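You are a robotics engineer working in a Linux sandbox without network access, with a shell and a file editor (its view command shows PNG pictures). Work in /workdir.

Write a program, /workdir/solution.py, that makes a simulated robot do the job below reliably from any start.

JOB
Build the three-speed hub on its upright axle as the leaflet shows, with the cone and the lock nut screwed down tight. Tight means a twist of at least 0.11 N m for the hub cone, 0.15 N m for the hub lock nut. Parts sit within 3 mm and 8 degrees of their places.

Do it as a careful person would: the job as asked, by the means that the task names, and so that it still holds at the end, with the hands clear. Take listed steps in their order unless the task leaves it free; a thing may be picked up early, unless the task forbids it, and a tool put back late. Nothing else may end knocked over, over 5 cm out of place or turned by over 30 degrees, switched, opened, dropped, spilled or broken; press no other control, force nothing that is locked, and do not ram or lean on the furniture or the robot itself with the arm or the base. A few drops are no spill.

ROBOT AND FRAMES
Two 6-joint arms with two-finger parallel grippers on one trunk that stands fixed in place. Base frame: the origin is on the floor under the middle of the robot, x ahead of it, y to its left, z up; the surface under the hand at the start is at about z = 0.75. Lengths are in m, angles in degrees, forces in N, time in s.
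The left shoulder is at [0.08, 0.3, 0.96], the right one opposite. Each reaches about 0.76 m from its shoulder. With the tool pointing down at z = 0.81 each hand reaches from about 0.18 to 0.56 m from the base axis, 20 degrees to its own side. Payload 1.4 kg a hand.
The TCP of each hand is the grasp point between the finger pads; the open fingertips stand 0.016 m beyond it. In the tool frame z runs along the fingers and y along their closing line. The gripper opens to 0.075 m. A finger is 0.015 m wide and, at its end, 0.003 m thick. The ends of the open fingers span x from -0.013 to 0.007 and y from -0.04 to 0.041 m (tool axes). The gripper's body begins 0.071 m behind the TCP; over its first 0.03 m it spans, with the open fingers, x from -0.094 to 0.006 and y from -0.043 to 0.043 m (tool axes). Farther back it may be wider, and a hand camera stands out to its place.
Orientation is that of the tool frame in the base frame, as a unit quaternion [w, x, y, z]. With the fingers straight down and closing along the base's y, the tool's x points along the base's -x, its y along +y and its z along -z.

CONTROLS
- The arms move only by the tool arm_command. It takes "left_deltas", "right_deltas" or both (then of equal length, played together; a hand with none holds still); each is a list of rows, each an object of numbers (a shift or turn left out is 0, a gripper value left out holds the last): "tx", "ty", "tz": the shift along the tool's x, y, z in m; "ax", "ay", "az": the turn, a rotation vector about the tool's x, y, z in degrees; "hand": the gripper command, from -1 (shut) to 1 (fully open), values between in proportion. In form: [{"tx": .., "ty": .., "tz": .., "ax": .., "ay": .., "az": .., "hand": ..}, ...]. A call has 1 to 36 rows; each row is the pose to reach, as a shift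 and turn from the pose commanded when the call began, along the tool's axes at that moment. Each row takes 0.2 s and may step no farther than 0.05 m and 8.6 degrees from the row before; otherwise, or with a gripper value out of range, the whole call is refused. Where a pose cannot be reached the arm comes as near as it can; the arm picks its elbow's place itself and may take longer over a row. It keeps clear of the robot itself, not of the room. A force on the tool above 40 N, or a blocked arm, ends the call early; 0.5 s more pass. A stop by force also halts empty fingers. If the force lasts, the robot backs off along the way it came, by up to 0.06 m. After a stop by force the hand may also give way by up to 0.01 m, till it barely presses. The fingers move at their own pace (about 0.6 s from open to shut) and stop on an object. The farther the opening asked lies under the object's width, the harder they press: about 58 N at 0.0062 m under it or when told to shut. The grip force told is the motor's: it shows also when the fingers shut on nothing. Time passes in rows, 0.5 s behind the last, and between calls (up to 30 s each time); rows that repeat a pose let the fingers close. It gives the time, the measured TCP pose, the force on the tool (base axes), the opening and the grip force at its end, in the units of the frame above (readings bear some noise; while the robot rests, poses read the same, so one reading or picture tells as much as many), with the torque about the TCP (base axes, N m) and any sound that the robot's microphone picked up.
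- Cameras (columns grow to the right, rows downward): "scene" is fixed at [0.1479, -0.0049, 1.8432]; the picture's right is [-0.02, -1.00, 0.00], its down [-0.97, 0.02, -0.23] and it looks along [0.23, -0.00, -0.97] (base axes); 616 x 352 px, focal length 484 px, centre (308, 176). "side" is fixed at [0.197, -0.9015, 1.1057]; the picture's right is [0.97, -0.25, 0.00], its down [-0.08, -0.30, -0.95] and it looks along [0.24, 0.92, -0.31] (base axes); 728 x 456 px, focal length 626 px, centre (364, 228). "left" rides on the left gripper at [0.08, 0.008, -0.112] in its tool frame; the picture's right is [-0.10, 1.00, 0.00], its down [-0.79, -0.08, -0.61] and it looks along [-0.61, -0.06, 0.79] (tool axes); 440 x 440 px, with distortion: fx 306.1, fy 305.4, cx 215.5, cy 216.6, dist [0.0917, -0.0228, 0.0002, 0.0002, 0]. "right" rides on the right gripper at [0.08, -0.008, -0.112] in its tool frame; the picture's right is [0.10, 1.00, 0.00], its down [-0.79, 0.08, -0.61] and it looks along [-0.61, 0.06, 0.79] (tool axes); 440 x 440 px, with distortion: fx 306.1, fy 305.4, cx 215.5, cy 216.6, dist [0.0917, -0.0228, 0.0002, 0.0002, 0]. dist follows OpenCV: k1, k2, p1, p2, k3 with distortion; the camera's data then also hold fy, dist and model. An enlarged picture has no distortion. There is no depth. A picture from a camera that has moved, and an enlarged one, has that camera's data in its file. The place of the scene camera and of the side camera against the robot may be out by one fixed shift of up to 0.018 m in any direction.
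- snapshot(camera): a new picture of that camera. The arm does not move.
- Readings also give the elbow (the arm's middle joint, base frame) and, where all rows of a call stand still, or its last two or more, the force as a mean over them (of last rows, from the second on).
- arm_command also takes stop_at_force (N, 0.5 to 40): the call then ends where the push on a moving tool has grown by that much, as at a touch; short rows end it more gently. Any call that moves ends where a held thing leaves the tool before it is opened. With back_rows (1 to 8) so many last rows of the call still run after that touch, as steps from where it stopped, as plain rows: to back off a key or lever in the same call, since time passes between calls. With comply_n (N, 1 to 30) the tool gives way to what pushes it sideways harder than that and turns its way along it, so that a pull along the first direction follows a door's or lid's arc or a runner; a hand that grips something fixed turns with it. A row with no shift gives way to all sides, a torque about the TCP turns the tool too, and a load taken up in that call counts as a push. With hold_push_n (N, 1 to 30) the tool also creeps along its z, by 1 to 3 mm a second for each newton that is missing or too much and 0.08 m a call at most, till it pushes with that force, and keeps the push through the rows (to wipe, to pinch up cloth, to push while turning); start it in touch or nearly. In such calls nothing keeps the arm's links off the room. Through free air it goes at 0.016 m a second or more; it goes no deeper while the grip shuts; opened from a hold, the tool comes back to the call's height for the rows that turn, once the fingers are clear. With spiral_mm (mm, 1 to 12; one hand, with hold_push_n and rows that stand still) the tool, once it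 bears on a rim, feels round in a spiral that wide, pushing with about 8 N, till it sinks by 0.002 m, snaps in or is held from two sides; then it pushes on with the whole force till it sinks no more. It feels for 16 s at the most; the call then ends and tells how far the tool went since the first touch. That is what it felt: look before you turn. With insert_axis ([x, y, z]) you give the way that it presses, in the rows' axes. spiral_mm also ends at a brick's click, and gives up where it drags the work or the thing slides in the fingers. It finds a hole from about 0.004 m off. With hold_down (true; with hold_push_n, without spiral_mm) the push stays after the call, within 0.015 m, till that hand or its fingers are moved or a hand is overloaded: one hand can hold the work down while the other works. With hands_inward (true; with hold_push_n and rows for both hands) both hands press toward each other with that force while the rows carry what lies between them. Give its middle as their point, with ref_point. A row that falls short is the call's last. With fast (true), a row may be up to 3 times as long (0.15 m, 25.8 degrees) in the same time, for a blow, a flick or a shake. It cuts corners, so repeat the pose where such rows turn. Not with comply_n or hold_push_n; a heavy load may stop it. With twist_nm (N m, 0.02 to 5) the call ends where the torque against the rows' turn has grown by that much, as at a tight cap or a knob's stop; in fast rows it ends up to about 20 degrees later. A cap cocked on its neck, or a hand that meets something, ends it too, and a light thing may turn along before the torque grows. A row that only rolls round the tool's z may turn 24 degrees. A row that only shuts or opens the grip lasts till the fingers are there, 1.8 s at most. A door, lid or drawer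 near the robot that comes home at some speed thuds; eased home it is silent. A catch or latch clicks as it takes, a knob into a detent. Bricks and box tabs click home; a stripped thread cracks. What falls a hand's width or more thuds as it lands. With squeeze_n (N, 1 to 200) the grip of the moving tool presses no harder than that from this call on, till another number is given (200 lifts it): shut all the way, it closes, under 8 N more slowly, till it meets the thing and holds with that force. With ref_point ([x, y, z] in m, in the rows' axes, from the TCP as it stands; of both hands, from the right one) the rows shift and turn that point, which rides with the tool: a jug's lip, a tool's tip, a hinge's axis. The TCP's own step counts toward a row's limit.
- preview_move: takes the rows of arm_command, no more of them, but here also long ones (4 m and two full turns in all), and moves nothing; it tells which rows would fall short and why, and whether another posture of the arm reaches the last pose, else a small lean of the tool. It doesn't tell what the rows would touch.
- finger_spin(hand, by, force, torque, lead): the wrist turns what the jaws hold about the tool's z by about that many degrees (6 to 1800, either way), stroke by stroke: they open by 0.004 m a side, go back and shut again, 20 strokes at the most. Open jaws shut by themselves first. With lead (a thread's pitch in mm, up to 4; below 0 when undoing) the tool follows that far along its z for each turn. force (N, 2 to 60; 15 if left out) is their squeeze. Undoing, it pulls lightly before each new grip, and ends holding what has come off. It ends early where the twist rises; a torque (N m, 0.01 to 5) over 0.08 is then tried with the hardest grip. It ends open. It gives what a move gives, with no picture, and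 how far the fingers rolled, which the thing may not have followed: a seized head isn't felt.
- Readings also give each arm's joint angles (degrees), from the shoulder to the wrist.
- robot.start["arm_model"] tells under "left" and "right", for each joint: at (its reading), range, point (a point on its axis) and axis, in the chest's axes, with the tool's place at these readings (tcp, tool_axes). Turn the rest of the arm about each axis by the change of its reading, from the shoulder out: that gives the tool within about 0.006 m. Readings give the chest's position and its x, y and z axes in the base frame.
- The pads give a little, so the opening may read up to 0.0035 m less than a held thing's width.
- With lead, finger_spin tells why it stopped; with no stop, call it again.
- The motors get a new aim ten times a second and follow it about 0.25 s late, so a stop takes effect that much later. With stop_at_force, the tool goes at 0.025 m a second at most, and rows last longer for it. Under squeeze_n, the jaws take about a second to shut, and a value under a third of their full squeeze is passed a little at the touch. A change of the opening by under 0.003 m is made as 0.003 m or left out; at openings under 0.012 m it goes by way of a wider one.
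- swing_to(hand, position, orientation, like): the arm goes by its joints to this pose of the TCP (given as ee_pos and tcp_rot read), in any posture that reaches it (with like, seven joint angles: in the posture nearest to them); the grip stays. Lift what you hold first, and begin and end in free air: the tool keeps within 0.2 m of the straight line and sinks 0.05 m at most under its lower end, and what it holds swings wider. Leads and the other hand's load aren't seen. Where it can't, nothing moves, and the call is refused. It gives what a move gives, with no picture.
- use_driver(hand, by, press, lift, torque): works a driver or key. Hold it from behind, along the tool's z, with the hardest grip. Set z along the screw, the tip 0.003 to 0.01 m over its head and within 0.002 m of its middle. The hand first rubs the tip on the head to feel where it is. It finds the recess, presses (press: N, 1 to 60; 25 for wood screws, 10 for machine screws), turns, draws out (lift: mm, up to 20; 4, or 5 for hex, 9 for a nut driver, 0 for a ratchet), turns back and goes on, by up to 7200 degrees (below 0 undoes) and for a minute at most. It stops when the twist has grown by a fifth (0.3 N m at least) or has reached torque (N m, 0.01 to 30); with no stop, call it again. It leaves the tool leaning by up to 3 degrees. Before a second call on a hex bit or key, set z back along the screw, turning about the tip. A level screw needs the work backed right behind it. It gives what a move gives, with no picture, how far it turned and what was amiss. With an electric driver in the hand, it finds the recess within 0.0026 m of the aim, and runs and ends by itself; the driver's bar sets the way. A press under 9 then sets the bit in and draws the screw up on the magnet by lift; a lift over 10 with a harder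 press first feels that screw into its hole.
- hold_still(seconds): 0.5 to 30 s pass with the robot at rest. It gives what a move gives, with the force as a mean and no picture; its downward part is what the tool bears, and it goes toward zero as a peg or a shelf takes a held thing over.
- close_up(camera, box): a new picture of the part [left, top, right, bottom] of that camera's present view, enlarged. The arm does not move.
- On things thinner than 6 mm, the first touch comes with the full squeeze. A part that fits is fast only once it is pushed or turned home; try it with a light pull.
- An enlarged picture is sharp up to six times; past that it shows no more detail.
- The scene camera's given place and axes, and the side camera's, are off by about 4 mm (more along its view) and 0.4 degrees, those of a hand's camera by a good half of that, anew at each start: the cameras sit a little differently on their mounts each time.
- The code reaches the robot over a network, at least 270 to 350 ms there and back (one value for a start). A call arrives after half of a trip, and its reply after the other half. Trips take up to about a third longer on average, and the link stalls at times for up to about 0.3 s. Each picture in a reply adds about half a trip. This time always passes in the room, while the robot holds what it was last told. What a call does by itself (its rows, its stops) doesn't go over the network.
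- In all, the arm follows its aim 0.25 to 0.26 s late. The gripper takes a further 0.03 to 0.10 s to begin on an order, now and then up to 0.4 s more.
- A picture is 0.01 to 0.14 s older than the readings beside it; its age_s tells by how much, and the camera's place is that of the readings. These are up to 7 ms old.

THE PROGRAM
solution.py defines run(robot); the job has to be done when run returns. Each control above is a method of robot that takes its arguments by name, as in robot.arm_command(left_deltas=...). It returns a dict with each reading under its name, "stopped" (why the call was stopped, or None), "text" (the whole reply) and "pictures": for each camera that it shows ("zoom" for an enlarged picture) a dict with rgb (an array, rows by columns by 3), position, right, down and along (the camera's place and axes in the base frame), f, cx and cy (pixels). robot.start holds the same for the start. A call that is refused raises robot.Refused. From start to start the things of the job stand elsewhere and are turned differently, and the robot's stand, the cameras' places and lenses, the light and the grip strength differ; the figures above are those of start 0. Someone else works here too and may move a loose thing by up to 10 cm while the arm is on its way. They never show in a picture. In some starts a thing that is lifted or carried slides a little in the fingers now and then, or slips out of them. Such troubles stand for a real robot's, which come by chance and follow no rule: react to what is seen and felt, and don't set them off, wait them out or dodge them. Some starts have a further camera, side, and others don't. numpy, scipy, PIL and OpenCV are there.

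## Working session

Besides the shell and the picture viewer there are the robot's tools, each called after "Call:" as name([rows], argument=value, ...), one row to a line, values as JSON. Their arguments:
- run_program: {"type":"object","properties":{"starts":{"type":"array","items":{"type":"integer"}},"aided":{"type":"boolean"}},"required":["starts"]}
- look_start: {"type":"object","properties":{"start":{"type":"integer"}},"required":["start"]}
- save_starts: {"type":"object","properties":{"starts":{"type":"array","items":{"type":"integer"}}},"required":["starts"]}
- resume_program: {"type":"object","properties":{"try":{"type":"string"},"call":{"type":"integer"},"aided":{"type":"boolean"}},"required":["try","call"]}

Start 0 reads:
t: 0.0
left_ee_pos: [0.3984, 0.3002, 0.8841]
left_tcp_rot: [0.001, 0.003, 1.0, 0.003]
left_force: [-0.4, -0.8, 0.3]
left_ft_torque: [0.04, 0.0, -0.02]
left_width: 0.075
left_grasp_force: 0.1
left_joint angles: [0.2, 27.0, 0.0, 93.1, 59.8, 90.3, -0.1]
left_elbow: [0.2, 0.3, 1.1948]
right_ee_pos: [0.399, -0.3021, 0.8833]
right_tcp_rot: [0.002, -0.001, 1.0, -0.003]
right_force: [-0.4, 0.6, 0.5]
right_ft_torque: [0.01, -0.01, 0.0]
right_width: 0.075
right_grasp_force: 0.0
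right_joint angles: [-0.2, 27.1, 0.0, 93.1, 59.6, 90.4, -0.2]
right_elbow: [0.1999, -0.3002, 1.195]
chest position: [0.0, -0.0, 0.9601]
chest axes: [[1.0, 0.0, 0.0], [0.0, 1.0, 0.0], [0.0, 0.0, 1.0]]
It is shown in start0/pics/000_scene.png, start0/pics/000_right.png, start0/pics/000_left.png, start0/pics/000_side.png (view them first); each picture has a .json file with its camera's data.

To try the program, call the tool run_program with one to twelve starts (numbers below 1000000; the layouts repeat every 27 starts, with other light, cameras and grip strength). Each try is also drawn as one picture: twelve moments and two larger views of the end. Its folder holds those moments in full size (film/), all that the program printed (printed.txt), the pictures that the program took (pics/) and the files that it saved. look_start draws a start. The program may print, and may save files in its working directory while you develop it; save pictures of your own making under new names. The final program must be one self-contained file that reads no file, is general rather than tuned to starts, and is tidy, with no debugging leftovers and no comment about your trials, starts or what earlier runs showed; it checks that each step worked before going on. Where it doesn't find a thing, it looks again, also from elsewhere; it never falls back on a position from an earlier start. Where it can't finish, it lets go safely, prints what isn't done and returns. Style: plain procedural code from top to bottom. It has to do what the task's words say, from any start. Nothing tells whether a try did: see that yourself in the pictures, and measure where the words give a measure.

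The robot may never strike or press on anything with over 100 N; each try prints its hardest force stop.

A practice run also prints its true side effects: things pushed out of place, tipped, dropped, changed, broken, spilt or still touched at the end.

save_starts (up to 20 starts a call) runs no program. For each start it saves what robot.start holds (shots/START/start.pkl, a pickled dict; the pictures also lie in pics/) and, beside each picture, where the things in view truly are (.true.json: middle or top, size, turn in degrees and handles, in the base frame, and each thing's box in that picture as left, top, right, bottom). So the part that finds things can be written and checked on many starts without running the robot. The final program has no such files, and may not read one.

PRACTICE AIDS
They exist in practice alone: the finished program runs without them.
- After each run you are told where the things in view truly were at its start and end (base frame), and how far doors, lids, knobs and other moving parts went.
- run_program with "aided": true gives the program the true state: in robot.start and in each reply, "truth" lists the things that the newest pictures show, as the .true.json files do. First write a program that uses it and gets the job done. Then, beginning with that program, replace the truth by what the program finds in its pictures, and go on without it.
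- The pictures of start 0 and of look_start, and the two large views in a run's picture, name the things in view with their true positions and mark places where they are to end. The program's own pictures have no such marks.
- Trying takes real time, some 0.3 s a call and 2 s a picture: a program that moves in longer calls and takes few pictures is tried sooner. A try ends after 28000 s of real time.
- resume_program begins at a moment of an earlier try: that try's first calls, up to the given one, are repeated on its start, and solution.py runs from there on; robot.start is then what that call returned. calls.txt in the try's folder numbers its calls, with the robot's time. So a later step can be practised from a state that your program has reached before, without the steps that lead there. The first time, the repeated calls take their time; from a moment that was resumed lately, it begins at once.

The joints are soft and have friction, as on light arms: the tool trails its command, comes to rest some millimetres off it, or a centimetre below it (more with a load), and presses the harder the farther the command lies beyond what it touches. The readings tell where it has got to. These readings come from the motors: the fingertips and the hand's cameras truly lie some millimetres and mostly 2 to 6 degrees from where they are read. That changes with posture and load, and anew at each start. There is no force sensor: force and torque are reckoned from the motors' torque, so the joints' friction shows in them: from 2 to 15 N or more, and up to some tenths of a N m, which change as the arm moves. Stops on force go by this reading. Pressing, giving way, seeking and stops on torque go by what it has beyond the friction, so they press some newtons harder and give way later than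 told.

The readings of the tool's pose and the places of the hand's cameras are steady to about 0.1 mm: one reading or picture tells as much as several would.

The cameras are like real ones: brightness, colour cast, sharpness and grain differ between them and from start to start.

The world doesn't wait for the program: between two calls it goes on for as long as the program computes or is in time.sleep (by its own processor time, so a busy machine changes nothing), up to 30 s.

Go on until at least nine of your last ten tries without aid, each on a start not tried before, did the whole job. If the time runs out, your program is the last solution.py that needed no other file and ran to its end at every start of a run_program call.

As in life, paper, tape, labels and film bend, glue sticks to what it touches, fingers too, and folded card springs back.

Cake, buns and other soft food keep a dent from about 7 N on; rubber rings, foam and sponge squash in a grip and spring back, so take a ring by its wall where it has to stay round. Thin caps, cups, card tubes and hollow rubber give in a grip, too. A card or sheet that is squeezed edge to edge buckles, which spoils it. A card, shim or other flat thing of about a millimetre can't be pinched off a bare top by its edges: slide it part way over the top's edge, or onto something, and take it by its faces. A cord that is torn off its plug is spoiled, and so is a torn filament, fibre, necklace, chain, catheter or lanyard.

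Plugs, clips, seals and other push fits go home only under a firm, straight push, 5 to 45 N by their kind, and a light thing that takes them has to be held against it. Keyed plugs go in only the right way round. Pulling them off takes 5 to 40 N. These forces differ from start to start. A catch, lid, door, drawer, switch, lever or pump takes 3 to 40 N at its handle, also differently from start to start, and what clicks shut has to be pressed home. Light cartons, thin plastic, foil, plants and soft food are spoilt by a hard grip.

```bash
cd /workdir; ls -laR . | head -50; nproc; free -g; python3 -V; pip list 2>/dev/null
```

```text
.:
total 16
drwxr-xr-x  4 agent agent 4096 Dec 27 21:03 .
drwxr-xr-x 22 root  root  4096 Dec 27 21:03 ..
drwxr-xr-x  2 agent agent 4096 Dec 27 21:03 pics
drwxr-xr-x  3 agent agent 4096 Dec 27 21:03 start0

./pics:
total 8
drwxr-xr-x 2 agent agent 4096 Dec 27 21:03 .
drwxr-xr-x 4 agent agent 4096 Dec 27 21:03 ..

./start0:
total 12
drwxr-xr-x 3 agent agent 4096 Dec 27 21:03 .
drwxr-xr-x 4 agent agent 4096 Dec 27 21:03 ..
drwxr-xr-x 2 agent agent 4096 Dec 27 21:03 pics

./start0/pics:
total 1476
drwxr-xr-x 2 agent agent   4096 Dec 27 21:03 .
drwxr-xr-x 3 agent agent   4096 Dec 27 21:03 ..
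-rw-r--r-- 1 agent agent    277 Jan  1  1970 000_left.json
-rw-r--r-- 1 agent agent 284832 Jan  1  1970 000_left.png
-rw-r--r-- 1 agent agent    278 Jan  1  1970 000_right.json
-rw-r--r-- 1 agent agent 262860 Jan  1  1970 000_right.png
-rw-r--r-- 1 agent agent    198 Jan  1  1970 000_scene.json
-rw-r--r-- 1 agent agent 373791 Jan  1  1970 000_scene.png
-rw-r--r-- 1 agent agent    198 Jan  1  1970 000_side.json
-rw-r--r-- 1 agent agent 553926 Jan  1  1970 000_side.png
2
               total        used        free      shared  buff/cache   available
Mem:               3           0           3           0           0           3
Swap:              0           0           0
Python 3.13.15
```

View /workdir/start0/pics/000_scene.png

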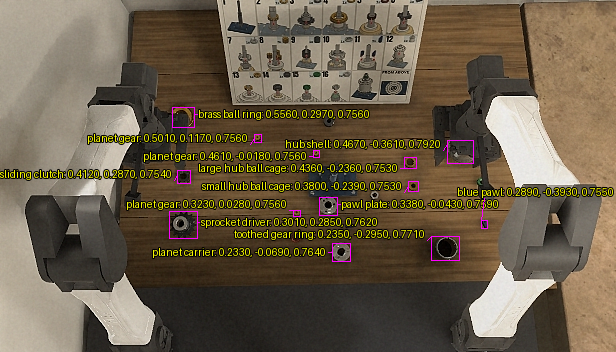

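View /workdir/start0/pics/000_side.png

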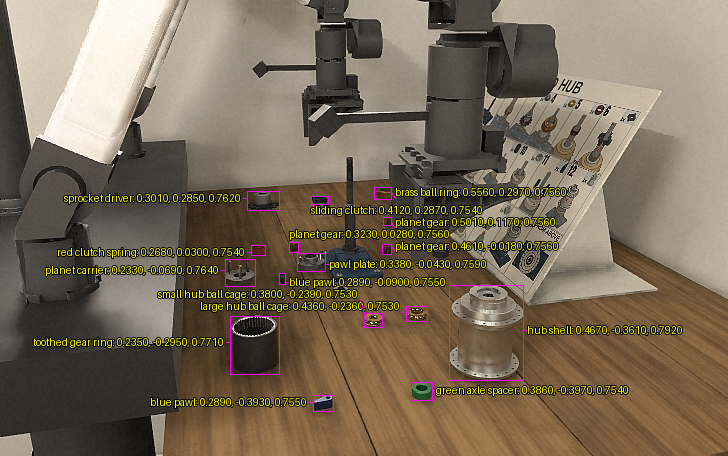

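View /workdir/start0/pics/000_left.png

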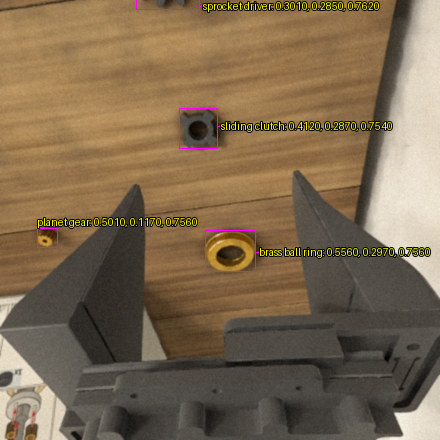

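View /workdir/start0/pics/000_right.png

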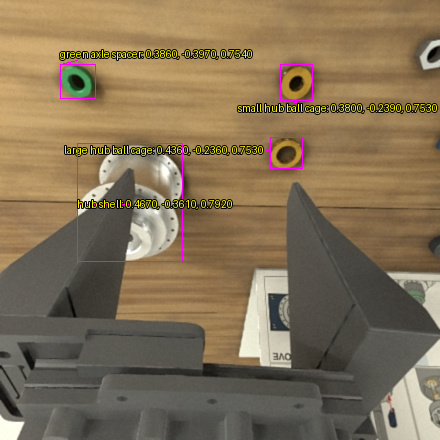

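Call:
save_starts(starts=[0,1,2,3,4,5,6,7,8,9,10,11,12,13,14,15,16,17,18,19])

```text
shots/0: start.pkl, pics/000_scene.true.json, pics/000_right.true.json, pics/000_left.true.json, pics/000_side.true.json
shots/1: start.pkl, pics/000_scene.true.json, pics/000_right.true.json, pics/000_left.true.json, pics/000_side.true.json
shots/2: start.pkl, pics/000_scene.true.json, pics/000_right.true.json, pics/000_left.true.json, pics/000_side.true.json
shots/3: start.pkl, pics/000_scene.true.json, pics/000_right.true.json, pics/000_left.true.json, pics/000_side.true.json
shots/4: start.pkl, pics/000_scene.true.json, pics/000_right.true.json, pics/000_left.true.json, pics/000_side.true.json
shots/5: start.pkl, pics/000_scene.true.json, pics/000_right.true.json, pics/000_left.true.json, pics/000_side.true.json
shots/6: start.pkl, pics/000_scene.true.json, pics/000_right.true.json, pics/000_left.true.json, pics/000_side.true.json
shots/7: start.pkl, pics/000_scene.true.json, pics/000_right.true.json, pics/000_left.true.json, pics/000_side.true.json
shots/8: start.pkl, pics/000_scene.true.json, pics/000_right.true.json, pics/000_left.true.json, pics/000_side.true.json
shots/9: start.pkl, pics/000_scene.true.json, pics/000_right.true.json, pics/000_left.true.json, pics/000_side.true.json
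shots/10: start.pkl, pics/000_scene.true.json, pics/000_right.true.json, pics/000_left.true.json, pics/000_side.true.json
shots/11: start.pkl, pics/000_scene.true.json, pics/000_right.true.json, pics/000_left.true.json, pics/000_side.true.json
shots/12: start.pkl, pics/000_scene.true.json, pics/000_right.true.json, pics/000_left.true.json, pics/000_side.true.json
shots/13: start.pkl, pics/000_scene.true.json, pics/000_right.true.json, pics/000_left.true.json, pics/000_side.true.json
shots/14: start.pkl, pics/000_scene.true.json, pics/000_right.true.json, pics/000_left.true.json, pics/000_side.true.json
shots/15: start.pkl, pics/000_scene.true.json, pics/000_right.true.json, pics/000_left.true.json, pics/000_side.true.json
shots/16: start.pkl, pics/000_scene.true.json, pics/000_right.true.json, pics/000_left.true.json, pics/000_side.true.json
shots/17: start.pkl, pics/000_scene.true.json, pics/000_right.true.json, pics/000_left.true.json, pics/000_side.true.json
shots/18: start.pkl, pics/000_scene.true.json, pics/000_right.true.json, pics/000_left.true.json, pics/000_side.true.json
shots/19: start.pkl, pics/000_scene.true.json, pics/000_right.true.json, pics/000_left.true.json, pics/000_side.true.json
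```

```bash
cd /workdir; cat start0/pics/*.json; python3 -c "
import numpy, scipy, cv2, PIL
print(numpy.__version__, scipy.__version__, cv2.__version__, PIL.__version__)"; python3 -c "help('modules')" 2>/dev/null | tr -s ' ' | head -120; which gcc g++ cc
```

```text
{"position": [0.3179, 0.3072, 0.9961], "right": [0.1026, 0.9947, 0.0044], "down": [0.7851, -0.0837, 0.6136], "along": [0.6108, -0.0594, -0.7895], "f": 306.1, "cx": 215.5, "cy": 216.6, "fy": 305.4, "dist": [0.0917, -0.0228, 0.0002, 0.0002, 0], "model": "radial", "age_s": 0.031}{"position": [0.3194, -0.3082, 0.9956], "right": [-0.0983, 0.9951, -0.0086], "down": [0.7844, 0.0828, 0.6146], "along": [0.6124, 0.0536, -0.7887], "f": 306.1, "cx": 215.5, "cy": 216.6, "fy": 305.4, "dist": [0.0917, -0.0228, 0.0002, 0.0002, 0], "model": "radial", "age_s": 0.027}{"position": [0.1479, -0.0049, 1.8432], "right": [-0.0161, -0.9999, 0.0], "down": [-0.9735, 0.0157, -0.2281], "along": [0.228, -0.0037, -0.9736], "f": 483.6, "cx": 308.0, "cy": 176.0, "age_s": 0.05}{"position": [0.197, -0.9015, 1.1057], "right": [0.9673, -0.2538, 0.0], "down": [-0.0799, -0.3044, -0.9492], "along": [0.2409, 0.9181, -0.3147], "f": 626.4, "cx": 364.0, "cy": 228.0, "age_s": 0.037}2.3.5 1.16.1 4.12.0 12.3.0

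Please wait a moment while I gather a list of all available modules...

OpenGL _stat fcntl readline
PIL _statistics filecmp reprlib
__future__ _string fileinput resource
__hello__ _strptime fnmatch rlcompleter
__phello__ _struct fractions robot_link
_abc _suggestions fsspec runpy
_aix_support _symtable ftplib sched
_android_support _sysconfig functools scipy
_apple_support _sysconfigdata__linux_x86_64-linux-gnu gc secrets
_ast _testbuffer genericpath select
_asyncio _testcapi getopt selectors
_bisect _testclinic getpass shelve
_blake2 _testclinic_limited gettext shlex
_bz2 _testexternalinspection glfw shutil
_codecs _testimportmultiple glob signal
_codecs_cn _testinternalcapi graphlib site
_codecs_hk _testlimitedcapi grp smtplib
_codecs_iso2022 _testmultiphase gzip socket
_codecs_jp _testsinglephase hashlib socketserver
_codecs_kr _thread heapq sqlite3
_codecs_tw _threading_local hmac sre_compile
_collections _tokenize html sre_constants
_collections_abc _tracemalloc http sre_parse
_colorize _typing idlelib ssl
_compat_pickle _uuid imaplib stat
_compression _warnings importlib statistics
_contextvars _weakref importlib_resources string
_csv _weakrefset inspect stringprep
_ctypes _xxtestfuzz io struct
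_ctypes_test _zoneinfo ipaddress subprocess
_curses abc itertools symtable
_curses_panel absl json sys
_datetime antigravity keyword sysconfig
_dbm argparse linecache syslog
_decimal array locale tabnanny
_elementtree ast logging tarfile
_functools asyncio lzma tempfile
_gdbm atexit mailbox termios
_hashlib base64 marshal test
_heapq bdb math textwrap
_imp binascii mimetypes this
_interpchannels bisect mmap threading
_interpqueues builtins modulefinder time
_interpreters bz2 mujoco timeit
_io cProfile multiprocessing tkinter
_ios_support calendar netrc token
_json cmath ntpath tokenize
_locale cmd nturl2path tomllib
_lsprof code numbers trace
_lzma codecs numpy traceback
_markupbase codeop opcode tracemalloc
_md5 collections operator tty
_multibytecodec colorsys optparse turtle
_multiprocessing compileall os turtledemo
_opcode concurrent pathlib types
_opcode_metadata configparser pdb typing
_operator contextlib pickle typing_extensions
_osx_support contextvars pickletools unicodedata
_pickle copy pkgutil unittest
_posixshmem copyreg platform urllib
_posixsubprocess csv plistlib uuid
_py_abc ctypes poplib venv
_pydatetime curses posix warnings
_pydecimal cv2 posixpath wave
_pyio dataclasses pprint weakref
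_pylong datetime profile webbrowser
_pyrepl dbm pstats wsgiref
_queue decimal pty xml
_random difflib pwd xmlrpc
_sha1 dis py_compile xxlimited
_sha2 doctest pyclbr xxlimited_35
_sha3 email pydoc xxsubtype
_signal encodings pydoc_data zipapp
_sitebuiltins ensurepip pyexpat zipfile
_socket enum queue zipimport
_sqlite3 errno quopri zipp
_sre etils random zlib
_ssl faulthandler re zoneinfo

Enter any module name to get more help. Or, type "modules spam" to search
for modules whose name or summary contain the string "spam".
which: no gcc in (/usr/local/sbin:/usr/local/bin:/usr/sbin:/usr/bin:/sbin:/bin)
which: no g++ in (/usr/local/sbin:/usr/local/bin:/usr/sbin:/usr/bin:/sbin:/bin)
which: no cc in (/usr/local/sbin:/usr/local/bin:/usr/sbin:/usr/bin:/sbin:/bin)
```

```bash
cd /workdir; ls shots/0 shots/0/pics; for c in scene side left right; do echo == $c; cat shots/0/pics/000_$c.true.json; echo; done; python3 -c "
import pickle
s=pickle.load(open('shots/0/start.pkl','rb'))
for k,v in s.items():
    if k!='pictures': print(k, ':', v)
for k,v in s['pictures'].items(): print(k, {a:(b if a!='rgb' else b.shape) for a,b in v.items()})
"
```

```text
shots/0:
pics
start.pkl

shots/0/pics:
000_left.json
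000_left.png
000_left.true.json
000_right.json
000_right.png
000_right.true.json
000_scene.json
000_scene.png
000_scene.true.json
000_side.json
000_side.png
000_side.true.json
== scene
{"time_s": 0.0, "things": [{"name": "large hub ball cage", "centre": [0.436, -0.236, 0.753], "size": [0.026, 0.026, 0.007], "yaw": 66.0, "tilt": 0, "foot_top_z": [0.75, 0.757], "box": [404, 157, 416, 168]}, {"name": "sprocket driver", "centre": [0.301, 0.285, 0.762], "size": [0.06, 0.058, 0.025], "yaw": -131.0, "tilt": 0, "foot_top_z": [0.75, 0.775], "box": [169, 211, 197, 238]}, {"name": "brass ball ring", "centre": [0.556, 0.297, 0.756], "size": [0.056, 0.056, 0.012], "yaw": 57.0, "tilt": 0, "foot_top_z": [0.75, 0.762], "box": [172, 107, 194, 127]}, {"name": "red clutch spring", "centre": [0.268, 0.03, 0.754], "size": [0.023, 0.022, 0.009], "yaw": 122.0, "tilt": 0, "foot_top_z": [0.75, 0.759]}, {"name": "sliding clutch", "centre": [0.412, 0.287, 0.754], "size": [0.034, 0.034, 0.008], "yaw": 44.0, "tilt": 0, "foot_top_z": [0.75, 0.758], "box": [177, 170, 190, 183]}, {"name": "planet carrier", "centre": [0.233, -0.069, 0.764], "size": [0.041, 0.04, 0.027], "yaw": 62.0, "tilt": 0, "foot_top_z": [0.75, 0.777], "box": [332, 243, 350, 261]}, {"name": "toothed gear ring", "centre": [0.235, -0.295, 0.771], "size": [0.049, 0.049, 0.042], "yaw": -39.0, "tilt": 0, "foot_top_z": [0.75, 0.792], "box": [431, 236, 459, 260]}, {"name": "pawl plate", "centre": [0.338, -0.043, 0.759], "size": [0.041, 0.041, 0.017], "yaw": -170.0, "tilt": 0, "foot_top_z": [0.75, 0.767], "box": [319, 197, 337, 215]}, {"name": "hub shell", "centre": [0.467, -0.361, 0.792], "size": [0.072, 0.072, 0.084], "yaw": -130.0, "tilt": 0, "foot_top_z": [0.75, 0.834], "box": [447, 140, 473, 163]}, {"name": "small hub ball cage", "centre":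 [0.38, -0.239, 0.753], "size": [0.022, 0.022, 0.007], "yaw": 103.0, "tilt": 0, "foot_top_z": [0.75, 0.757], "box": [408, 181, 418, 191]}, {"name": "green axle spacer", "centre": [0.386, -0.397, 0.754], "size": [0.02, 0.02, 0.008], "yaw": 79.0, "tilt": 0, "foot_top_z": [0.75, 0.758]}, {"name": "planet gear", "centre": [0.323, 0.028, 0.756], "size": [0.013, 0.012, 0.012], "yaw": 55.0, "tilt": 0, "foot_top_z": [0.75, 0.762], "box": [293, 210, 300, 216]}, {"name": "planet gear", "centre": [0.461, -0.018, 0.756], "size": [0.013, 0.012, 0.012], "yaw": 50.0, "tilt": 0, "foot_top_z": [0.75, 0.762], "box": [313, 150, 319, 157]}, {"name": "planet gear", "centre": [0.501, 0.117, 0.756], "size": [0.013, 0.012, 0.012], "yaw": 83.0, "tilt": 0, "foot_top_z": [0.75, 0.762], "box": [254, 134, 261, 142]}, {"name": "blue pawl", "centre": [0.289, -0.393, 0.755], "size": [0.008, 0.019, 0.009], "yaw": 96.0, "tilt": 0, "foot_top_z": [0.75, 0.759], "box": [481, 220, 487, 228]}, {"name": "blue pawl", "centre": [0.289, -0.09, 0.755], "size": [0.008, 0.019, 0.009], "yaw": 168.0, "tilt": 0, "foot_top_z": [0.75, 0.759]}]}
== side
{"time_s": 0.0, "things": [{"name": "large hub ball cage", "centre": [0.436, -0.236, 0.753], "size": [0.026, 0.026, 0.007], "yaw": 66.0, "tilt": 0, "foot_top_z": [0.75, 0.757], "box": [406, 306, 427, 321]}, {"name": "sprocket driver", "centre": [0.301, 0.285, 0.762], "size": [0.06, 0.058, 0.025], "yaw": -131.0, "tilt": 0, "foot_top_z": [0.75, 0.775], "box": [247, 191, 279, 210]}, {"name": "brass ball ring", "centre": [0.556, 0.297, 0.756], "size": [0.056, 0.056, 0.012], "yaw": 57.0, "tilt": 0, "foot_top_z": [0.75, 0.762], "box": [374, 187, 391, 199]}, {"name": "red clutch spring", "centre": [0.268, 0.03, 0.754], "size": [0.023, 0.022, 0.009], "yaw": 122.0, "tilt": 0, "foot_top_z":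 [0.75, 0.759], "box": [251, 245, 265, 255]}, {"name": "sliding clutch", "centre": [0.412, 0.287, 0.754], "size": [0.034, 0.034, 0.008], "yaw": 44.0, "tilt": 0, "foot_top_z": [0.75, 0.758], "box": [311, 196, 328, 204]}, {"name": "planet carrier", "centre": [0.233, -0.069, 0.764], "size": [0.041, 0.04, 0.027], "yaw": 62.0, "tilt": 0, "foot_top_z": [0.75, 0.777], "box": [225, 259, 255, 286]}, {"name": "toothed gear ring", "centre": [0.235, -0.295, 0.771], "size": [0.049, 0.049, 0.042], "yaw": -39.0, "tilt": 0, "foot_top_z": [0.75, 0.792], "box": [230, 316, 279, 374]}, {"name": "pawl plate", "centre": [0.338, -0.043, 0.759], "size": [0.041, 0.041, 0.017], "yaw": -170.0, "tilt": 0, "foot_top_z": [0.75, 0.767], "box": [297, 253, 325, 271]}, {"name": "hub shell", "centre": [0.467, -0.361, 0.792], "size": [0.072, 0.072, 0.084], "yaw": -130.0, "tilt": 0, "foot_top_z": [0.75, 0.834], "box": [449, 285, 523, 380]}, {"name": "small hub ball cage", "centre": [0.38, -0.239, 0.753], "size": [0.022, 0.022, 0.007], "yaw": 103.0, "tilt": 0, "foot_top_z": [0.75, 0.757], "box": [364, 313, 382, 327]}, {"name": "green axle spacer", "centre": [0.386, -0.397, 0.754], "size": [0.02, 0.02, 0.008], "yaw": 79.0, "tilt": 0, "foot_top_z": [0.75, 0.758], "box": [411, 382, 432, 400]}, {"name": "planet gear", "centre": [0.323, 0.028, 0.756], "size": [0.013, 0.012, 0.012], "yaw": 55.0, "tilt": 0, "foot_top_z": [0.75, 0.762], "box": [289, 242, 298, 252]}, {"name": "planet gear", "centre": [0.461, -0.018, 0.756], "size": [0.013, 0.012, 0.012], "yaw": 50.0, "tilt": 0, "foot_top_z": [0.75, 0.762], "box": [382, 244, 391, 254]}, {"name": "planet gear", "centre": [0.501, 0.117, 0.756], "size": [0.013, 0.012, 0.012], "yaw": 83.0, "tilt": 0, "foot_top_z": [0.75, 0.762], "box": [383, 217, 391, 225]}, {"name": "blue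 pawl", "centre": [0.289, -0.393, 0.755], "size": [0.008, 0.019, 0.009], "yaw": 96.0, "tilt": 0, "foot_top_z": [0.75, 0.759], "box": [313, 395, 333, 411]}, {"name": "blue pawl", "centre": [0.289, -0.09, 0.755], "size": [0.008, 0.019, 0.009], "yaw": 168.0, "tilt": 0, "foot_top_z": [0.75, 0.759], "box": [279, 273, 285, 284]}]}
== left
{"time_s": 0.0, "things": [{"name": "large hub ball cage", "centre": [0.436, -0.236, 0.753], "size": [0.026, 0.026, 0.007], "yaw": 66.0, "tilt": 0, "foot_top_z": [0.75, 0.757]}, {"name": "sprocket driver", "centre": [0.301, 0.285, 0.762], "size": [0.06, 0.058, 0.025], "yaw": -131.0, "tilt": 0, "foot_top_z": [0.75, 0.775], "box": [136, -11, 199, 9]}, {"name": "brass ball ring", "centre": [0.556, 0.297, 0.756], "size": [0.056, 0.056, 0.012], "yaw": 57.0, "tilt": 0, "foot_top_z": [0.75, 0.762], "box": [205, 230, 255, 271]}, {"name": "red clutch spring", "centre": [0.268, 0.03, 0.754], "size": [0.023, 0.022, 0.009], "yaw": 122.0, "tilt": 0, "foot_top_z": [0.75, 0.759]}, {"name": "sliding clutch", "centre": [0.412, 0.287, 0.754], "size": [0.034, 0.034, 0.008], "yaw": 44.0, "tilt": 0, "foot_top_z": [0.75, 0.758], "box": [179, 108, 217, 148]}, {"name": "planet carrier", "centre": [0.233, -0.069, 0.764], "size": [0.041, 0.04, 0.027], "yaw": 62.0, "tilt": 0, "foot_top_z": [0.75, 0.777]}, {"name": "toothed gear ring", "centre": [0.235, -0.295, 0.771], "size": [0.049, 0.049, 0.042], "yaw": -39.0, "tilt": 0, "foot_top_z": [0.75, 0.792]}, {"name": "pawl plate", "centre": [0.338, -0.043, 0.759], "size": [0.041, 0.041, 0.017], "yaw": -170.0, "tilt": 0, "foot_top_z": [0.75, 0.767]}, {"name": "hub shell", "centre": [0.467, -0.361, 0.792], "size": [0.072, 0.072, 0.084], "yaw": -130.0, "tilt": 0, "foot_top_z": [0.75, 0.834]}, {"name": "small hub ball cage", "centre":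 [0.38, -0.239, 0.753], "size": [0.022, 0.022, 0.007], "yaw": 103.0, "tilt": 0, "foot_top_z": [0.75, 0.757]}, {"name": "green axle spacer", "centre": [0.386, -0.397, 0.754], "size": [0.02, 0.02, 0.008], "yaw": 79.0, "tilt": 0, "foot_top_z": [0.75, 0.758]}, {"name": "planet gear", "centre": [0.323, 0.028, 0.756], "size": [0.013, 0.012, 0.012], "yaw": 55.0, "tilt": 0, "foot_top_z": [0.75, 0.762]}, {"name": "planet gear", "centre": [0.461, -0.018, 0.756], "size": [0.013, 0.012, 0.012], "yaw": 50.0, "tilt": 0, "foot_top_z": [0.75, 0.762]}, {"name": "planet gear", "centre": [0.501, 0.117, 0.756], "size": [0.013, 0.012, 0.012], "yaw": 83.0, "tilt": 0, "foot_top_z": [0.75, 0.762], "box": [37, 228, 57, 247]}, {"name": "blue pawl", "centre": [0.289, -0.393, 0.755], "size": [0.008, 0.019, 0.009], "yaw": 96.0, "tilt": 0, "foot_top_z": [0.75, 0.759]}, {"name": "blue pawl", "centre": [0.289, -0.09, 0.755], "size": [0.008, 0.019, 0.009], "yaw": 168.0, "tilt": 0, "foot_top_z": [0.75, 0.759]}]}
== right
{"time_s": 0.0, "things": [{"name": "large hub ball cage", "centre": [0.436, -0.236, 0.753], "size": [0.026, 0.026, 0.007], "yaw": 66.0, "tilt": 0, "foot_top_z": [0.75, 0.757], "box": [270, 137, 302, 168]}, {"name": "sprocket driver", "centre": [0.301, 0.285, 0.762], "size": [0.06, 0.058, 0.025], "yaw": -131.0, "tilt": 0, "foot_top_z": [0.75, 0.775]}, {"name": "brass ball ring", "centre": [0.556, 0.297, 0.756], "size": [0.056, 0.056, 0.012], "yaw": 57.0, "tilt": 0, "foot_top_z": [0.75, 0.762]}, {"name": "red clutch spring", "centre": [0.268, 0.03, 0.754], "size": [0.023, 0.022, 0.009], "yaw": 122.0, "tilt": 0, "foot_top_z": [0.75, 0.759]}, {"name": "sliding clutch", "centre": [0.412, 0.287, 0.754], "size": [0.034, 0.034, 0.008], "yaw": 44.0, "tilt": 0, "foot_top_z": [0.75, 0.758]}, {"name":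 "planet carrier", "centre": [0.233, -0.069, 0.764], "size": [0.041, 0.04, 0.027], "yaw": 62.0, "tilt": 0, "foot_top_z": [0.75, 0.777]}, {"name": "toothed gear ring", "centre": [0.235, -0.295, 0.771], "size": [0.049, 0.049, 0.042], "yaw": -39.0, "tilt": 0, "foot_top_z": [0.75, 0.792]}, {"name": "pawl plate", "centre": [0.338, -0.043, 0.759], "size": [0.041, 0.041, 0.017], "yaw": -170.0, "tilt": 0, "foot_top_z": [0.75, 0.767]}, {"name": "hub shell", "centre": [0.467, -0.361, 0.792], "size": [0.072, 0.072, 0.084], "yaw": -130.0, "tilt": 0, "foot_top_z": [0.75, 0.834], "box": [77, 143, 182, 261]}, {"name": "small hub ball cage", "centre": [0.38, -0.239, 0.753], "size": [0.022, 0.022, 0.007], "yaw": 103.0, "tilt": 0, "foot_top_z": [0.75, 0.757], "box": [280, 64, 312, 100]}, {"name": "green axle spacer", "centre": [0.386, -0.397, 0.754], "size": [0.02, 0.02, 0.008], "yaw": 79.0, "tilt": 0, "foot_top_z": [0.75, 0.758], "box": [60, 64, 95, 98]}, {"name": "planet gear", "centre": [0.323, 0.028, 0.756], "size": [0.013, 0.012, 0.012], "yaw": 55.0, "tilt": 0, "foot_top_z": [0.75, 0.762]}, {"name": "planet gear", "centre": [0.461, -0.018, 0.756], "size": [0.013, 0.012, 0.012], "yaw": 50.0, "tilt": 0, "foot_top_z": [0.75, 0.762]}, {"name": "planet gear", "centre": [0.501, 0.117, 0.756], "size": [0.013, 0.012, 0.012], "yaw": 83.0, "tilt": 0, "foot_top_z": [0.75, 0.762]}, {"name": "blue pawl", "centre": [0.289, -0.393, 0.755], "size": [0.008, 0.019, 0.009], "yaw": 96.0, "tilt": 0, "foot_top_z": [0.75, 0.759]}, {"name": "blue pawl", "centre": [0.289, -0.09, 0.755], "size": [0.008, 0.019, 0.009], "yaw": 168.0, "tilt": 0, "foot_top_z": [0.75, 0.759]}]}
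stopped : None
text : t: 0.0
left_ee_pos: [0.3984, 0.3002, 0.8841]
left_tcp_rot: [0.001, 0.003, 1.0, 0.003]
left_force: [-0.4, -0.8, 0.3]
left_ft_torque: [0.04, 0.0, -0.02]
left_width: 0.075
left_grasp_force: 0.1
left_joint angles: [0.2, 27.0, 0.0, 93.1, 59.8, 90.3, -0.1]
left_elbow: [0.2, 0.3, 1.1948]
right_ee_pos: [0.399, -0.3021, 0.8833]
right_tcp_rot: [0.002, -0.001, 1.0, -0.003]
right_force: [-0.4, 0.6, 0.5]
right_ft_torque: [0.01, -0.01, 0.0]
right_width: 0.075
right_grasp_force: 0.0
right_joint angles: [-0.2, 27.1, 0.0, 93.1, 59.6, 90.4, -0.2]
right_elbow: [0.1999, -0.3002, 1.195]
chest position: [0.0, -0.0, 0.9601]
chest axes: [[1.0, 0.0, 0.0], [0.0, 1.0, 0.0], [0.0, 0.0, 1.0]]
t : 0.0
left_ee_pos : [0.3984, 0.3002, 0.8841]
left_tcp_rot : [0.001, 0.003, 1.0, 0.003]
left_force : [-0.4, -0.8, 0.3]
left_ft_torque : [0.04, 0.0, -0.02]
left_width : 0.075
left_grasp_force : 0.1
left_joint angles : [0.2, 27.0, 0.0, 93.1, 59.8, 90.3, -0.1]
left_elbow : [0.2, 0.3, 1.1948]
right_ee_pos : [0.399, -0.3021, 0.8833]
right_tcp_rot : [0.002, -0.001, 1.0, -0.003]
right_force : [-0.4, 0.6, 0.5]
right_ft_torque : [0.01, -0.01, 0.0]
right_width : 0.075
right_grasp_force : 0.0
right_joint angles : [-0.2, 27.1, 0.0, 93.1, 59.6, 90.4, -0.2]
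right_elbow : [0.1999, -0.3002, 1.195]
chest position : [0.0, -0.0, 0.9601]
chest axes : [[1.0, 0.0, 0.0], [0.0, 1.0, 0.0], [0.0, 0.0, 1.0]]
arm_model : {'left': {'at': [0.17, 26.98, 0.0, 93.1, 59.79, 90.34, -0.13], 'range': [[-148.0, 173.0], [-88.0, 118.0], [0.0, 0.0], [2.0, 175.0], [-88.0, 88.0], [2.0, 178.0], [-118.0, 118.0]], 'point': [[0.06, 0.3, -0.0409], [0.08, 0.2999, 0.0], [0.08, 0.2999, 0.0], [0.1998, 0.2996, 0.2353], [0.4419, 0.2988, 0.1644], [0.4815, 0.2988, 0.0905], [0.4421, 0.2991, 0.0551]], 'axis': [[0.0, 0.0, -1.0], [0.003, 1.0, 0.0], [0.0, 0.0, 0.0], [0.003, 1.0, 0.0], [0.003, 1.0, 0.0], [1.0, -0.003, 0.0022], [-0.0022, -0.0058, 1.0]], 'slides': [False, False, False, False, False, False, False], 'tcp': [0.3984, 0.3001, -0.076], 'tool_axes': [[-1.0, 0.0052, -0.0022], [0.0052, 1.0, 0.0059], [0.0022, 0.0058, -1.0]]}, 'right': {'at': [-0.17, 27.08, 0.0, 93.1, 59.62, 90.35, -0.22], 'range': [[-148.0, 173.0], [-88.0, 118.0], [0.0, 0.0], [2.0, 175.0], [-88.0, 88.0], [2.0, 178.0], [-118.0, 118.0]], 'point': [[0.06, -0.3, -0.0409], [0.08, -0.3, 0.0], [0.08, -0.3, 0.0], [0.2002, -0.3004, 0.2351], [0.4421, -0.3011, 0.1638], [0.4819, -0.3013, 0.0899], [0.4425, -0.3014, 0.0545]], 'axis': [[0.0, 0.0, 1.0], [0.003, 1.0, 0.0], [0.0, 0.0, 0.0], [0.003, 1.0, 0.0], [0.003, 1.0, 0.0], [-1.0, 0.003, -0.0036], [0.0036, -0.0062, -1.0]], 'slides': [False, False, False, False, False, False, False], 'tcp': [0.399, -0.3022, -0.0767], 'tool_axes': [[-1.0, -0.0009, -0.0036], [-0.0009, 1.0, -0.0062], [0.0036, -0.0062, -1.0]]}}
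scene {'position': array([ 0.1479, -0.0049,  1.8432]), 'right': array([-0.0161, -0.9999,  0.    ]), 'down': array([-0.9735,  0.0157, -0.2281]), 'along': array([ 0.228 , -0.0037, -0.9736]), 'f': 483.6, 'cx': 308.0, 'cy': 176.0, 'age_s': 0.05, 'rgb': (352, 616, 3)}
right {'position': array([ 0.3194, -0.3082,  0.9956]), 'right': array([-0.0983,  0.9951, -0.0086]), 'down': array([0.7844, 0.0828, 0.6146]), 'along': array([ 0.6124,  0.0536, -0.7887]), 'f': 306.1, 'cx': 215.5, 'cy': 216.6, 'fy': 305.4, 'dist': array([ 0.0917, -0.0228,  0.0002,  0.0002,  0.    ]), 'model': 'radial', 'age_s': 0.027, 'rgb': (440, 440, 3)}
left {'position': array([0.3179, 0.3072, 0.9961]), 'right': array([0.1026, 0.9947, 0.0044]), 'down': array([ 0.7851, -0.0837,  0.6136]), 'along': array([ 0.6108, -0.0594, -0.7895]), 'f': 306.1, 'cx': 215.5, 'cy': 216.6, 'fy': 305.4, 'dist': array([ 0.0917, -0.0228,  0.0002,  0.0002,  0.    ]), 'model': 'radial', 'age_s': 0.031, 'rgb': (440, 440, 3)}
side {'position': array([ 0.197 , -0.9015,  1.1057]), 'right': array([ 0.9673, -0.2538,  0.    ]), 'down': array([-0.0799, -0.3044, -0.9492]), 'along': array([ 0.2409,  0.9181, -0.3147]), 'f': 626.4, 'cx': 364.0, 'cy': 228.0, 'age_s': 0.037, 'rgb': (456, 728, 3)}
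```

Call:
save_starts(starts=[20,21,22,23,24,25,26,27,28,29,30])

```text
shots/20: start.pkl, pics/000_scene.true.json, pics/000_right.true.json, pics/000_left.true.json, pics/000_side.true.json
shots/21: start.pkl, pics/000_scene.true.json, pics/000_right.true.json, pics/000_left.true.json, pics/000_side.true.json
shots/22: start.pkl, pics/000_scene.true.json, pics/000_right.true.json, pics/000_left.true.json, pics/000_side.true.json
shots/23: start.pkl, pics/000_scene.true.json, pics/000_right.true.json, pics/000_left.true.json, pics/000_side.true.json
shots/24: start.pkl, pics/000_scene.true.json, pics/000_right.true.json, pics/000_left.true.json, pics/000_side.true.json
shots/25: start.pkl, pics/000_scene.true.json, pics/000_right.true.json, pics/000_left.true.json, pics/000_side.true.json
shots/26: start.pkl, pics/000_scene.true.json, pics/000_right.true.json, pics/000_left.true.json, pics/000_side.true.json
shots/27: start.pkl, pics/000_scene.true.json, pics/000_right.true.json, pics/000_left.true.json, pics/000_side.true.json
shots/28: start.pkl, pics/000_scene.true.json, pics/000_right.true.json, pics/000_left.true.json, pics/000_side.true.json
shots/29: start.pkl, pics/000_scene.true.json, pics/000_right.true.json, pics/000_left.true.json, pics/000_side.true.json
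shots/30: start.pkl, pics/000_scene.true.json, pics/000_right.true.json, pics/000_left.true.json, pics/000_side.true.json
```

```bash
cd /workdir; cat > solution.py <<'EOF'
import numpy as np, pickle
from PIL import Image
def run(robot):
    print([m for m in dir(robot) if not m.startswith('_')])
    print(robot.start.get('truth'))
    boxes=[(215,0,320,60),(315,0,420,60),(215,45,320,105),(315,45,420,105),(215,0,425,110)]
    for i,b in enumerate(boxes):
        r=robot.close_up(camera='scene',box=list(b))
        print(r['text'])
        p=r['pictures']['zoom']
        print({a:(b if a!='rgb' else b.shape) for a,b in p.items()})
    for b in [(470,70,670,310),(500,70,620,190),(470,170,600,310),(290,145,410,295),(210,230,330,310),(430,270,540,390),(220,300,300,380),(350,295,440,335),(300,380,440,420),(235,180,400,215)]:
        r=robot.close_up(camera='side',box=list(b))
        p=r['pictures']['zoom']
        print({a:(b if a!='rgb' else b.shape) for a,b in p.items()})
    for b in [(280,140,400,230),(280,190,380,270),(150,95,230,190),(150,195,230,250),(390,130,500,200),(410,200,510,270)]:
        r=robot.close_up(camera='scene',box=list(b))
EOF
```

```text
(no output)
```

Call:
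run_program(starts=[0], aided=true)

```text
start 0: the program ran to its end; ended at 10 s after 21 calls; force stops 0; side effects: none; picture: runs/003_start0/film.png
truly, at the start (base frame, m): large hub ball cage middle [0.436, -0.236, 0.753], turned 66.0 degrees; sprocket driver middle [0.301, 0.285, 0.762], turned -131.0 degrees; brass ball ring middle [0.556, 0.297, 0.756], turned 57.0 degrees; red clutch spring middle [0.268, 0.03, 0.754], turned 122.0 degrees; sliding clutch middle [0.412, 0.287, 0.754], turned 44.0 degrees; planet carrier middle [0.233, -0.069, 0.764], turned 62.0 degrees; toothed gear ring middle [0.235, -0.295, 0.771], turned -39.0 degrees; pawl plate middle [0.338, -0.043, 0.759], turned -170.0 degrees; hub shell middle [0.467, -0.361, 0.792], turned -130.0 degrees; small hub ball cage middle [0.38, -0.239, 0.753], turned 103.0 degrees; green axle spacer middle [0.386, -0.397, 0.754], turned 79.0 degrees; planet gear middle [0.323, 0.028, 0.756], turned 55.0 degrees; planet gear middle [0.461, -0.018, 0.756], turned 50.0 degrees; planet gear middle [0.501, 0.117, 0.756], turned 83.0 degrees; blue pawl middle [0.289, -0.393, 0.755], turned 96.0 degrees; blue pawl middle [0.289, -0.09, 0.755], turned 168.0 degrees
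truly, at the end (base frame, m): large hub ball cage middle [0.436, -0.236, 0.753], turned 66.0 degrees; sprocket driver middle [0.301, 0.285, 0.762], turned -131.0 degrees; brass ball ring middle [0.556, 0.297, 0.756], turned 57.0 degrees; red clutch spring middle [0.268, 0.03, 0.754], turned 122.0 degrees; sliding clutch middle [0.412, 0.287, 0.754], turned 44.0 degrees; planet carrier middle [0.233, -0.069, 0.764], turned 62.0 degrees; toothed gear ring middle [0.235, -0.295, 0.771], turned -39.0 degrees; pawl plate middle [0.338, -0.043, 0.759], turned -170.0 degrees; hub shell middle [0.467, -0.361, 0.792], turned -130.0 degrees; small hub ball cage middle [0.38, -0.239, 0.753], turned 103.0 degrees; green axle spacer middle [0.386, -0.397, 0.754], turned 79.0 degrees; planet gear middle [0.323, 0.028, 0.756], turned 55.0 degrees; planet gear middle [0.461, -0.018, 0.756], turned 50.0 degrees; planet gear middle [0.501, 0.117, 0.756], turned 83.0 degrees; blue pawl middle [0.289, -0.393, 0.755], turned 96.0 degrees; blue pawl middle [0.289, -0.09, 0.755], turned 168.0 degrees
ay([-0.0799, -0.3044, -0.9492]), 'along': array([ 0.2409,  0.9181, -0.3147]), 'f': 1190.2, 'cx': 36.4, 'cy': 300.2, 'age_s': 0.019, 'rgb': (456, 728, 3)}
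{'position': array([ 0.197 , -0.9015,  1.1057]), 'right': array([ 0.9673, -0.2538,  0.    ]), 'down': array([-0.0799, -0.3044, -0.9492]), 'along': array([ 0.2409,  0.9181, -0.3147]), 'f': 2380.4, 'cx': -380.8, 'cy': 600.4, 'age_s': 0.043, 'rgb': (456, 728, 3)}
{'position': array([ 0.197 , -0.9015,  1.1057]), 'right': array([ 0.9673, -0.2538,  0.    ]), 'down': array([-0.0799, -0.3044, -0.9492]), 'along': array([ 0.2409,  0.9181, -0.3147]), 'f': 2040.4, 'cx': -193.0, 'cy': 188.9, 'age_s': 0.042, 'rgb': (456, 728, 3)}
{'position': array([ 0.197 , -0.9015,  1.1057]), 'right': array([ 0.9673, -0.2538,  0.    ]), 'down': array([-0.0799, -0.3044, -0.9492]), 'along': array([ 0.2409,  0.9181, -0.3147]), 'f': 1904.3, 'cx': 406.6, 'cy': 252.3, 'age_s': 0.032, 'rgb': (456, 728, 3)}
{'position': array([ 0.197 , -0.9015,  1.1057]), 'right': array([ 0.9673, -0.2538,  0.    ]), 'down': array([-0.0799, -0.3044, -0.9492]), 'along': array([ 0.2409,  0.9181, -0.3147]), 'f': 3570.6, 'cx': 899.8, 'cy': -11.4, 'age_s': 0.022, 'rgb': (456, 728, 3)}
{'position': array([ 0.197 , -0.9015,  1.1057]), 'right': array([ 0.9673, -0.2538,  0.    ]), 'down': array([-0.0799, -0.3044, -0.9492]), 'along': array([ 0.2409,  0.9181, -0.3147]), 'f': 2380.4, 'cx': -95.8, 'cy': -159.6, 'age_s': 0.022, 'rgb': (456, 728, 3)}
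{'position': array([ 0.197 , -0.9015,  1.1057]), 'right': array([ 0.9673, -0.2538,  0.    ]), 'down': array([-0.0799, -0.3044, -0.9492]), 'along': array([ 0.2409,  0.9181, -0.3147]), 'f': 3570.6, 'cx': 956.8, 'cy': -410.4, 'age_s': 0.045, 'rgb': (456, 728, 3)}
{'position': array([ 0.197 , -0.9015,  1.1057]), 'right': array([ 0.9673, -0.2538,  0.    ]), 'down': array([-0.0799, -0.3044, -0.9492]), 'along': array([ 0.2409,  0.9181, -0.3147]), 'f': 5067.1, 'cx': 113.2, 'cy': -475.7, 'age_s': 0.022, 'rgb': (456, 728, 3)}
{'position': array([ 0.197 , -0.9015,  1.1057]), 'right': array([ 0.9673, -0.2538,  0.    ]), 'down': array([-0.0799, -0.3044, -0.9492]), 'along': array([ 0.2409,  0.9181, -0.3147]), 'f': 3257.4, 'cx': 332.8, 'cy': -666.4, 'age_s': 0.045, 'rgb': (456, 728, 3)}
{'position': array([ 0.197 , -0.9015,  1.1057]), 'right': array([ 0.9673, -0.2538,  0.    ]), 'down': array([-0.0799, -0.3044, -0.9492]), 'along': array([ 0.2409,  0.9181, -0.3147]), 'f': 2763.9, 'cx': 569.2, 'cy': 362.6, 'age_s': 0.035, 'rgb': (456, 728, 3)}
```

```bash
cd /workdir; ls -R runs/003_start0 | head -100; cat runs/003_start0/printed.txt | cut -c1-700 | head -60; cat runs/003_start0/calls.txt
```

```text
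runs/003_start0:
calls.txt
film
film.png
pics
printed.txt
solution.py

runs/003_start0/film:
00_0s.png
01_0s.png
02_0s.png
03_5s.png
04_5s.png
05_5s.png
06_5s.png
07_5s.png
08_5s.png
09_10s.png
10_10s.png
11_10s.png

runs/003_start0/pics:
000_left.json
000_left.png
000_right.json
000_right.png
000_scene.json
000_scene.png
000_side.json
000_side.png
001_zoom.json
001_zoom.png
002_zoom.json
002_zoom.png
003_zoom.json
003_zoom.png
004_zoom.json
004_zoom.png
005_zoom.json
005_zoom.png
006_zoom.json
006_zoom.png
007_zoom.json
007_zoom.png
008_zoom.json
008_zoom.png
009_zoom.json
009_zoom.png
010_zoom.json
010_zoom.png
011_zoom.json
011_zoom.png
013_zoom.json
013_zoom.png
014_zoom.json
014_zoom.png
015_zoom.json
015_zoom.png
016_zoom.json
016_zoom.png
017_zoom.json
017_zoom.png
018_zoom.json
018_zoom.png
019_zoom.json
019_zoom.png
020_zoom.json
020_zoom.png
021_zoom.json
021_zoom.png
022_zoom.json
022_zoom.png
['Refused', 'start']
[{'name': 'large hub ball cage', 'centre': [0.436, -0.236, 0.753], 'size': [0.026, 0.026, 0.007], 'yaw': 66.0, 'tilt': 0, 'foot_top_z': [0.75, 0.757]}, {'name': 'sprocket driver', 'centre': [0.301, 0.285, 0.762], 'size': [0.06, 0.058, 0.025], 'yaw': -131.0, 'tilt': 0, 'foot_top_z': [0.75, 0.775]}, {'name': 'brass ball ring', 'centre': [0.556, 0.297, 0.756], 'size': [0.056, 0.056, 0.012], 'yaw': 57.0, 'tilt': 0, 'foot_top_z': [0.75, 0.762]}, {'name': 'red clutch spring', 'centre': [0.268, 0.03, 0.754], 'size': [0.023, 0.022, 0.009], 'yaw': 122.0, 'tilt': 0, 'foot_top_z': [0.75, 0.759]}, {'name': 'sliding clutch', 'centre': [0.412, 0.287, 0.754], 'size': [0.034, 0.034, 0.008], 'yaw': 44.0, 'ti
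5.87 times; it has an f, cx and cy of its own
{'position': array([ 0.1479, -0.0049,  1.8432]), 'right': array([-0.0161, -0.9999,  0.    ]), 'down': array([-0.9735,  0.0157, -0.2281]), 'along': array([ 0.228 , -0.0037, -0.9736]), 'f': 2836.9, 'cx': 545.6, 'cy': 1032.5, 'age_s': 0.05, 'rgb': (352, 616, 3)}
5.87 times; it has an f, cx and cy of its own
{'position': array([ 0.1479, -0.0049,  1.8432]), 'right': array([-0.0161, -0.9999,  0.    ]), 'down': array([-0.9735,  0.0157, -0.2281]), 'along': array([ 0.228 , -0.0037, -0.9736]), 'f': 2836.9, 'cx': -41.1, 'cy': 1032.5, 'age_s': 0.04, 'rgb': (352, 616, 3)}
5.87 times; it has an f, cx and cy of its own
{'position': array([ 0.1479, -0.0049,  1.8432]), 'right': array([-0.0161, -0.9999,  0.    ]), 'down': array([-0.9735,  0.0157, -0.2281]), 'along': array([ 0.228 , -0.0037, -0.9736]), 'f': 2836.9, 'cx': 545.6, 'cy': 768.5, 'age_s': 0.04, 'rgb': (352, 616, 3)}
5.87 times; it has an f, cx and cy of its own
{'position': array([ 0.1479, -0.0049,  1.8432]), 'right': array([-0.0161, -0.9999,  0.    ]), 'down': array([-0.9735,  0.0157, -0.2281]), 'along': array([ 0.228 , -0.0037, -0.9736]), 'f': 2836.9, 'cx': -41.1, 'cy': 768.5, 'age_s': 0.03, 'rgb': (352, 616, 3)}
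2.93 times; it has an f, cx and cy of its own
{'position': array([ 0.1479, -0.0049,  1.8432]), 'right': array([-0.0161, -0.9999,  0.    ]), 'down': array([-0.9735,  0.0157, -0.2281]), 'along': array([ 0.228 , -0.0037, -0.9736]), 'f': 1418.4, 'cx': 272.8, 'cy': 516.3, 'age_s': 0.019, 'rgb': (352, 616, 3)}
{'position': array([ 0.197 , -0.9015,  1.1057]), 'right': array([ 0.9673, -0.2538,  0.    ]), 'down': array([-0.0799, -0.3044, -0.9492]), 'along': array([ 0.2409,  0.9181, -0.3147]), 'f': 1190.2, 'cx': 36.4, 'cy': 300.2, 'age_s': 0.019, 'rgb': (456, 728, 3)}
{'position': array([ 0.197 , -0.9015,  1.1057]), 'right': array([ 0.9673, -0.2538,  0.    ]), 'down': array([-0.0799, -0.3044, -0.9492]), 'along': array([ 0.2409,  0.9181, -0.3147]), 'f': 2380.4, 'cx': -380.8, 'cy': 600.4, 'age_s': 0.043, 'rgb': (456, 728, 3)}
{'position': array([ 0.197 , -0.9015,  1.1057]), 'right': array([ 0.9673, -0.2538,  0.    ]), 'down': array([-0.0799, -0.3044, -0.9492]), 'along': array([ 0.2409,  0.9181, -0.3147]), 'f': 2040.4, 'cx': -193.0, 'cy': 188.9, 'age_s': 0.042, 'rgb': (456, 728, 3)}
{'position': array([ 0.197 , -0.9015,  1.1057]), 'right': array([ 0.9673, -0.2538,  0.    ]), 'down': array([-0.0799, -0.3044, -0.9492]), 'along': array([ 0.2409,  0.9181, -0.3147]), 'f': 1904.3, 'cx': 406.6, 'cy': 252.3, 'age_s': 0.032, 'rgb': (456, 728, 3)}
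{'position': array([ 0.197 , -0.9015,  1.1057]), 'right': array([ 0.9673, -0.2538,  0.    ]), 'down': array([-0.0799, -0.3044, -0.9492]), 'along': array([ 0.2409,  0.9181, -0.3147]), 'f': 3570.6, 'cx': 899.8, 'cy': -11.4, 'age_s': 0.022, 'rgb': (456, 728, 3)}
{'position': array([ 0.197 , -0.9015,  1.1057]), 'right': array([ 0.9673, -0.2538,  0.    ]), 'down': array([-0.0799, -0.3044, -0.9492]), 'along': array([ 0.2409,  0.9181, -0.3147]), 'f': 2380.4, 'cx': -95.8, 'cy': -159.6, 'age_s': 0.022, 'rgb': (456, 728, 3)}
{'position': array([ 0.197 , -0.9015,  1.1057]), 'right': array([ 0.9673, -0.2538,  0.    ]), 'down': array([-0.0799, -0.3044, -0.9492]), 'along': array([ 0.2409,  0.9181, -0.3147]), 'f': 3570.6, 'cx': 956.8, 'cy': -410.4, 'age_s': 0.045, 'rgb': (456, 728, 3)}
{'position': array([ 0.197 , -0.9015,  1.1057]), 'right': array([ 0.9673, -0.2538,  0.    ]), 'down': array([-0.0799, -0.3044, -0.9492]), 'along': array([ 0.2409,  0.9181, -0.3147]), 'f': 5067.1, 'cx': 113.2, 'cy': -475.7, 'age_s': 0.022, 'rgb': (456, 728, 3)}
{'position': array([ 0.197 , -0.9015,  1.1057]), 'right': array([ 0.9673, -0.2538,  0.    ]), 'down': array([-0.0799, -0.3044, -0.9492]), 'along': array([ 0.2409,  0.9181, -0.3147]), 'f': 3257.4, 'cx': 332.8, 'cy': -666.4, 'age_s': 0.045, 'rgb': (456, 728, 3)}
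{'position': array([ 0.197 , -0.9015,  1.1057]), 'right': array([ 0.9673, -0.2538,  0.    ]), 'down': array([-0.0799, -0.3044, -0.9492]), 'along': array([ 0.2409,  0.9181, -0.3147]), 'f': 2763.9, 'cx': 569.2, 'cy': 362.6, 'age_s': 0.035, 'rgb': (456, 728, 3)}
1 0.2 s close_up
2 0.7 s close_up
3 1.2 s close_up
4 1.7 s close_up
5 2.2 s close_up
6 2.6 s close_up
7 3.1 s close_up
8 3.6 s close_up
9 4.1 s close_up
10 4.6 s close_up
11 5.1 s close_up
12 5.6 s close_up
13 6.1 s close_up
14 6.6 s close_up
15 7.1 s close_up
16 7.6 s close_up
17 8.1 s close_up
18 8.6 s close_up
19 9.1 s close_up
20 9.6 s close_up
21 10.1 s close_up
```

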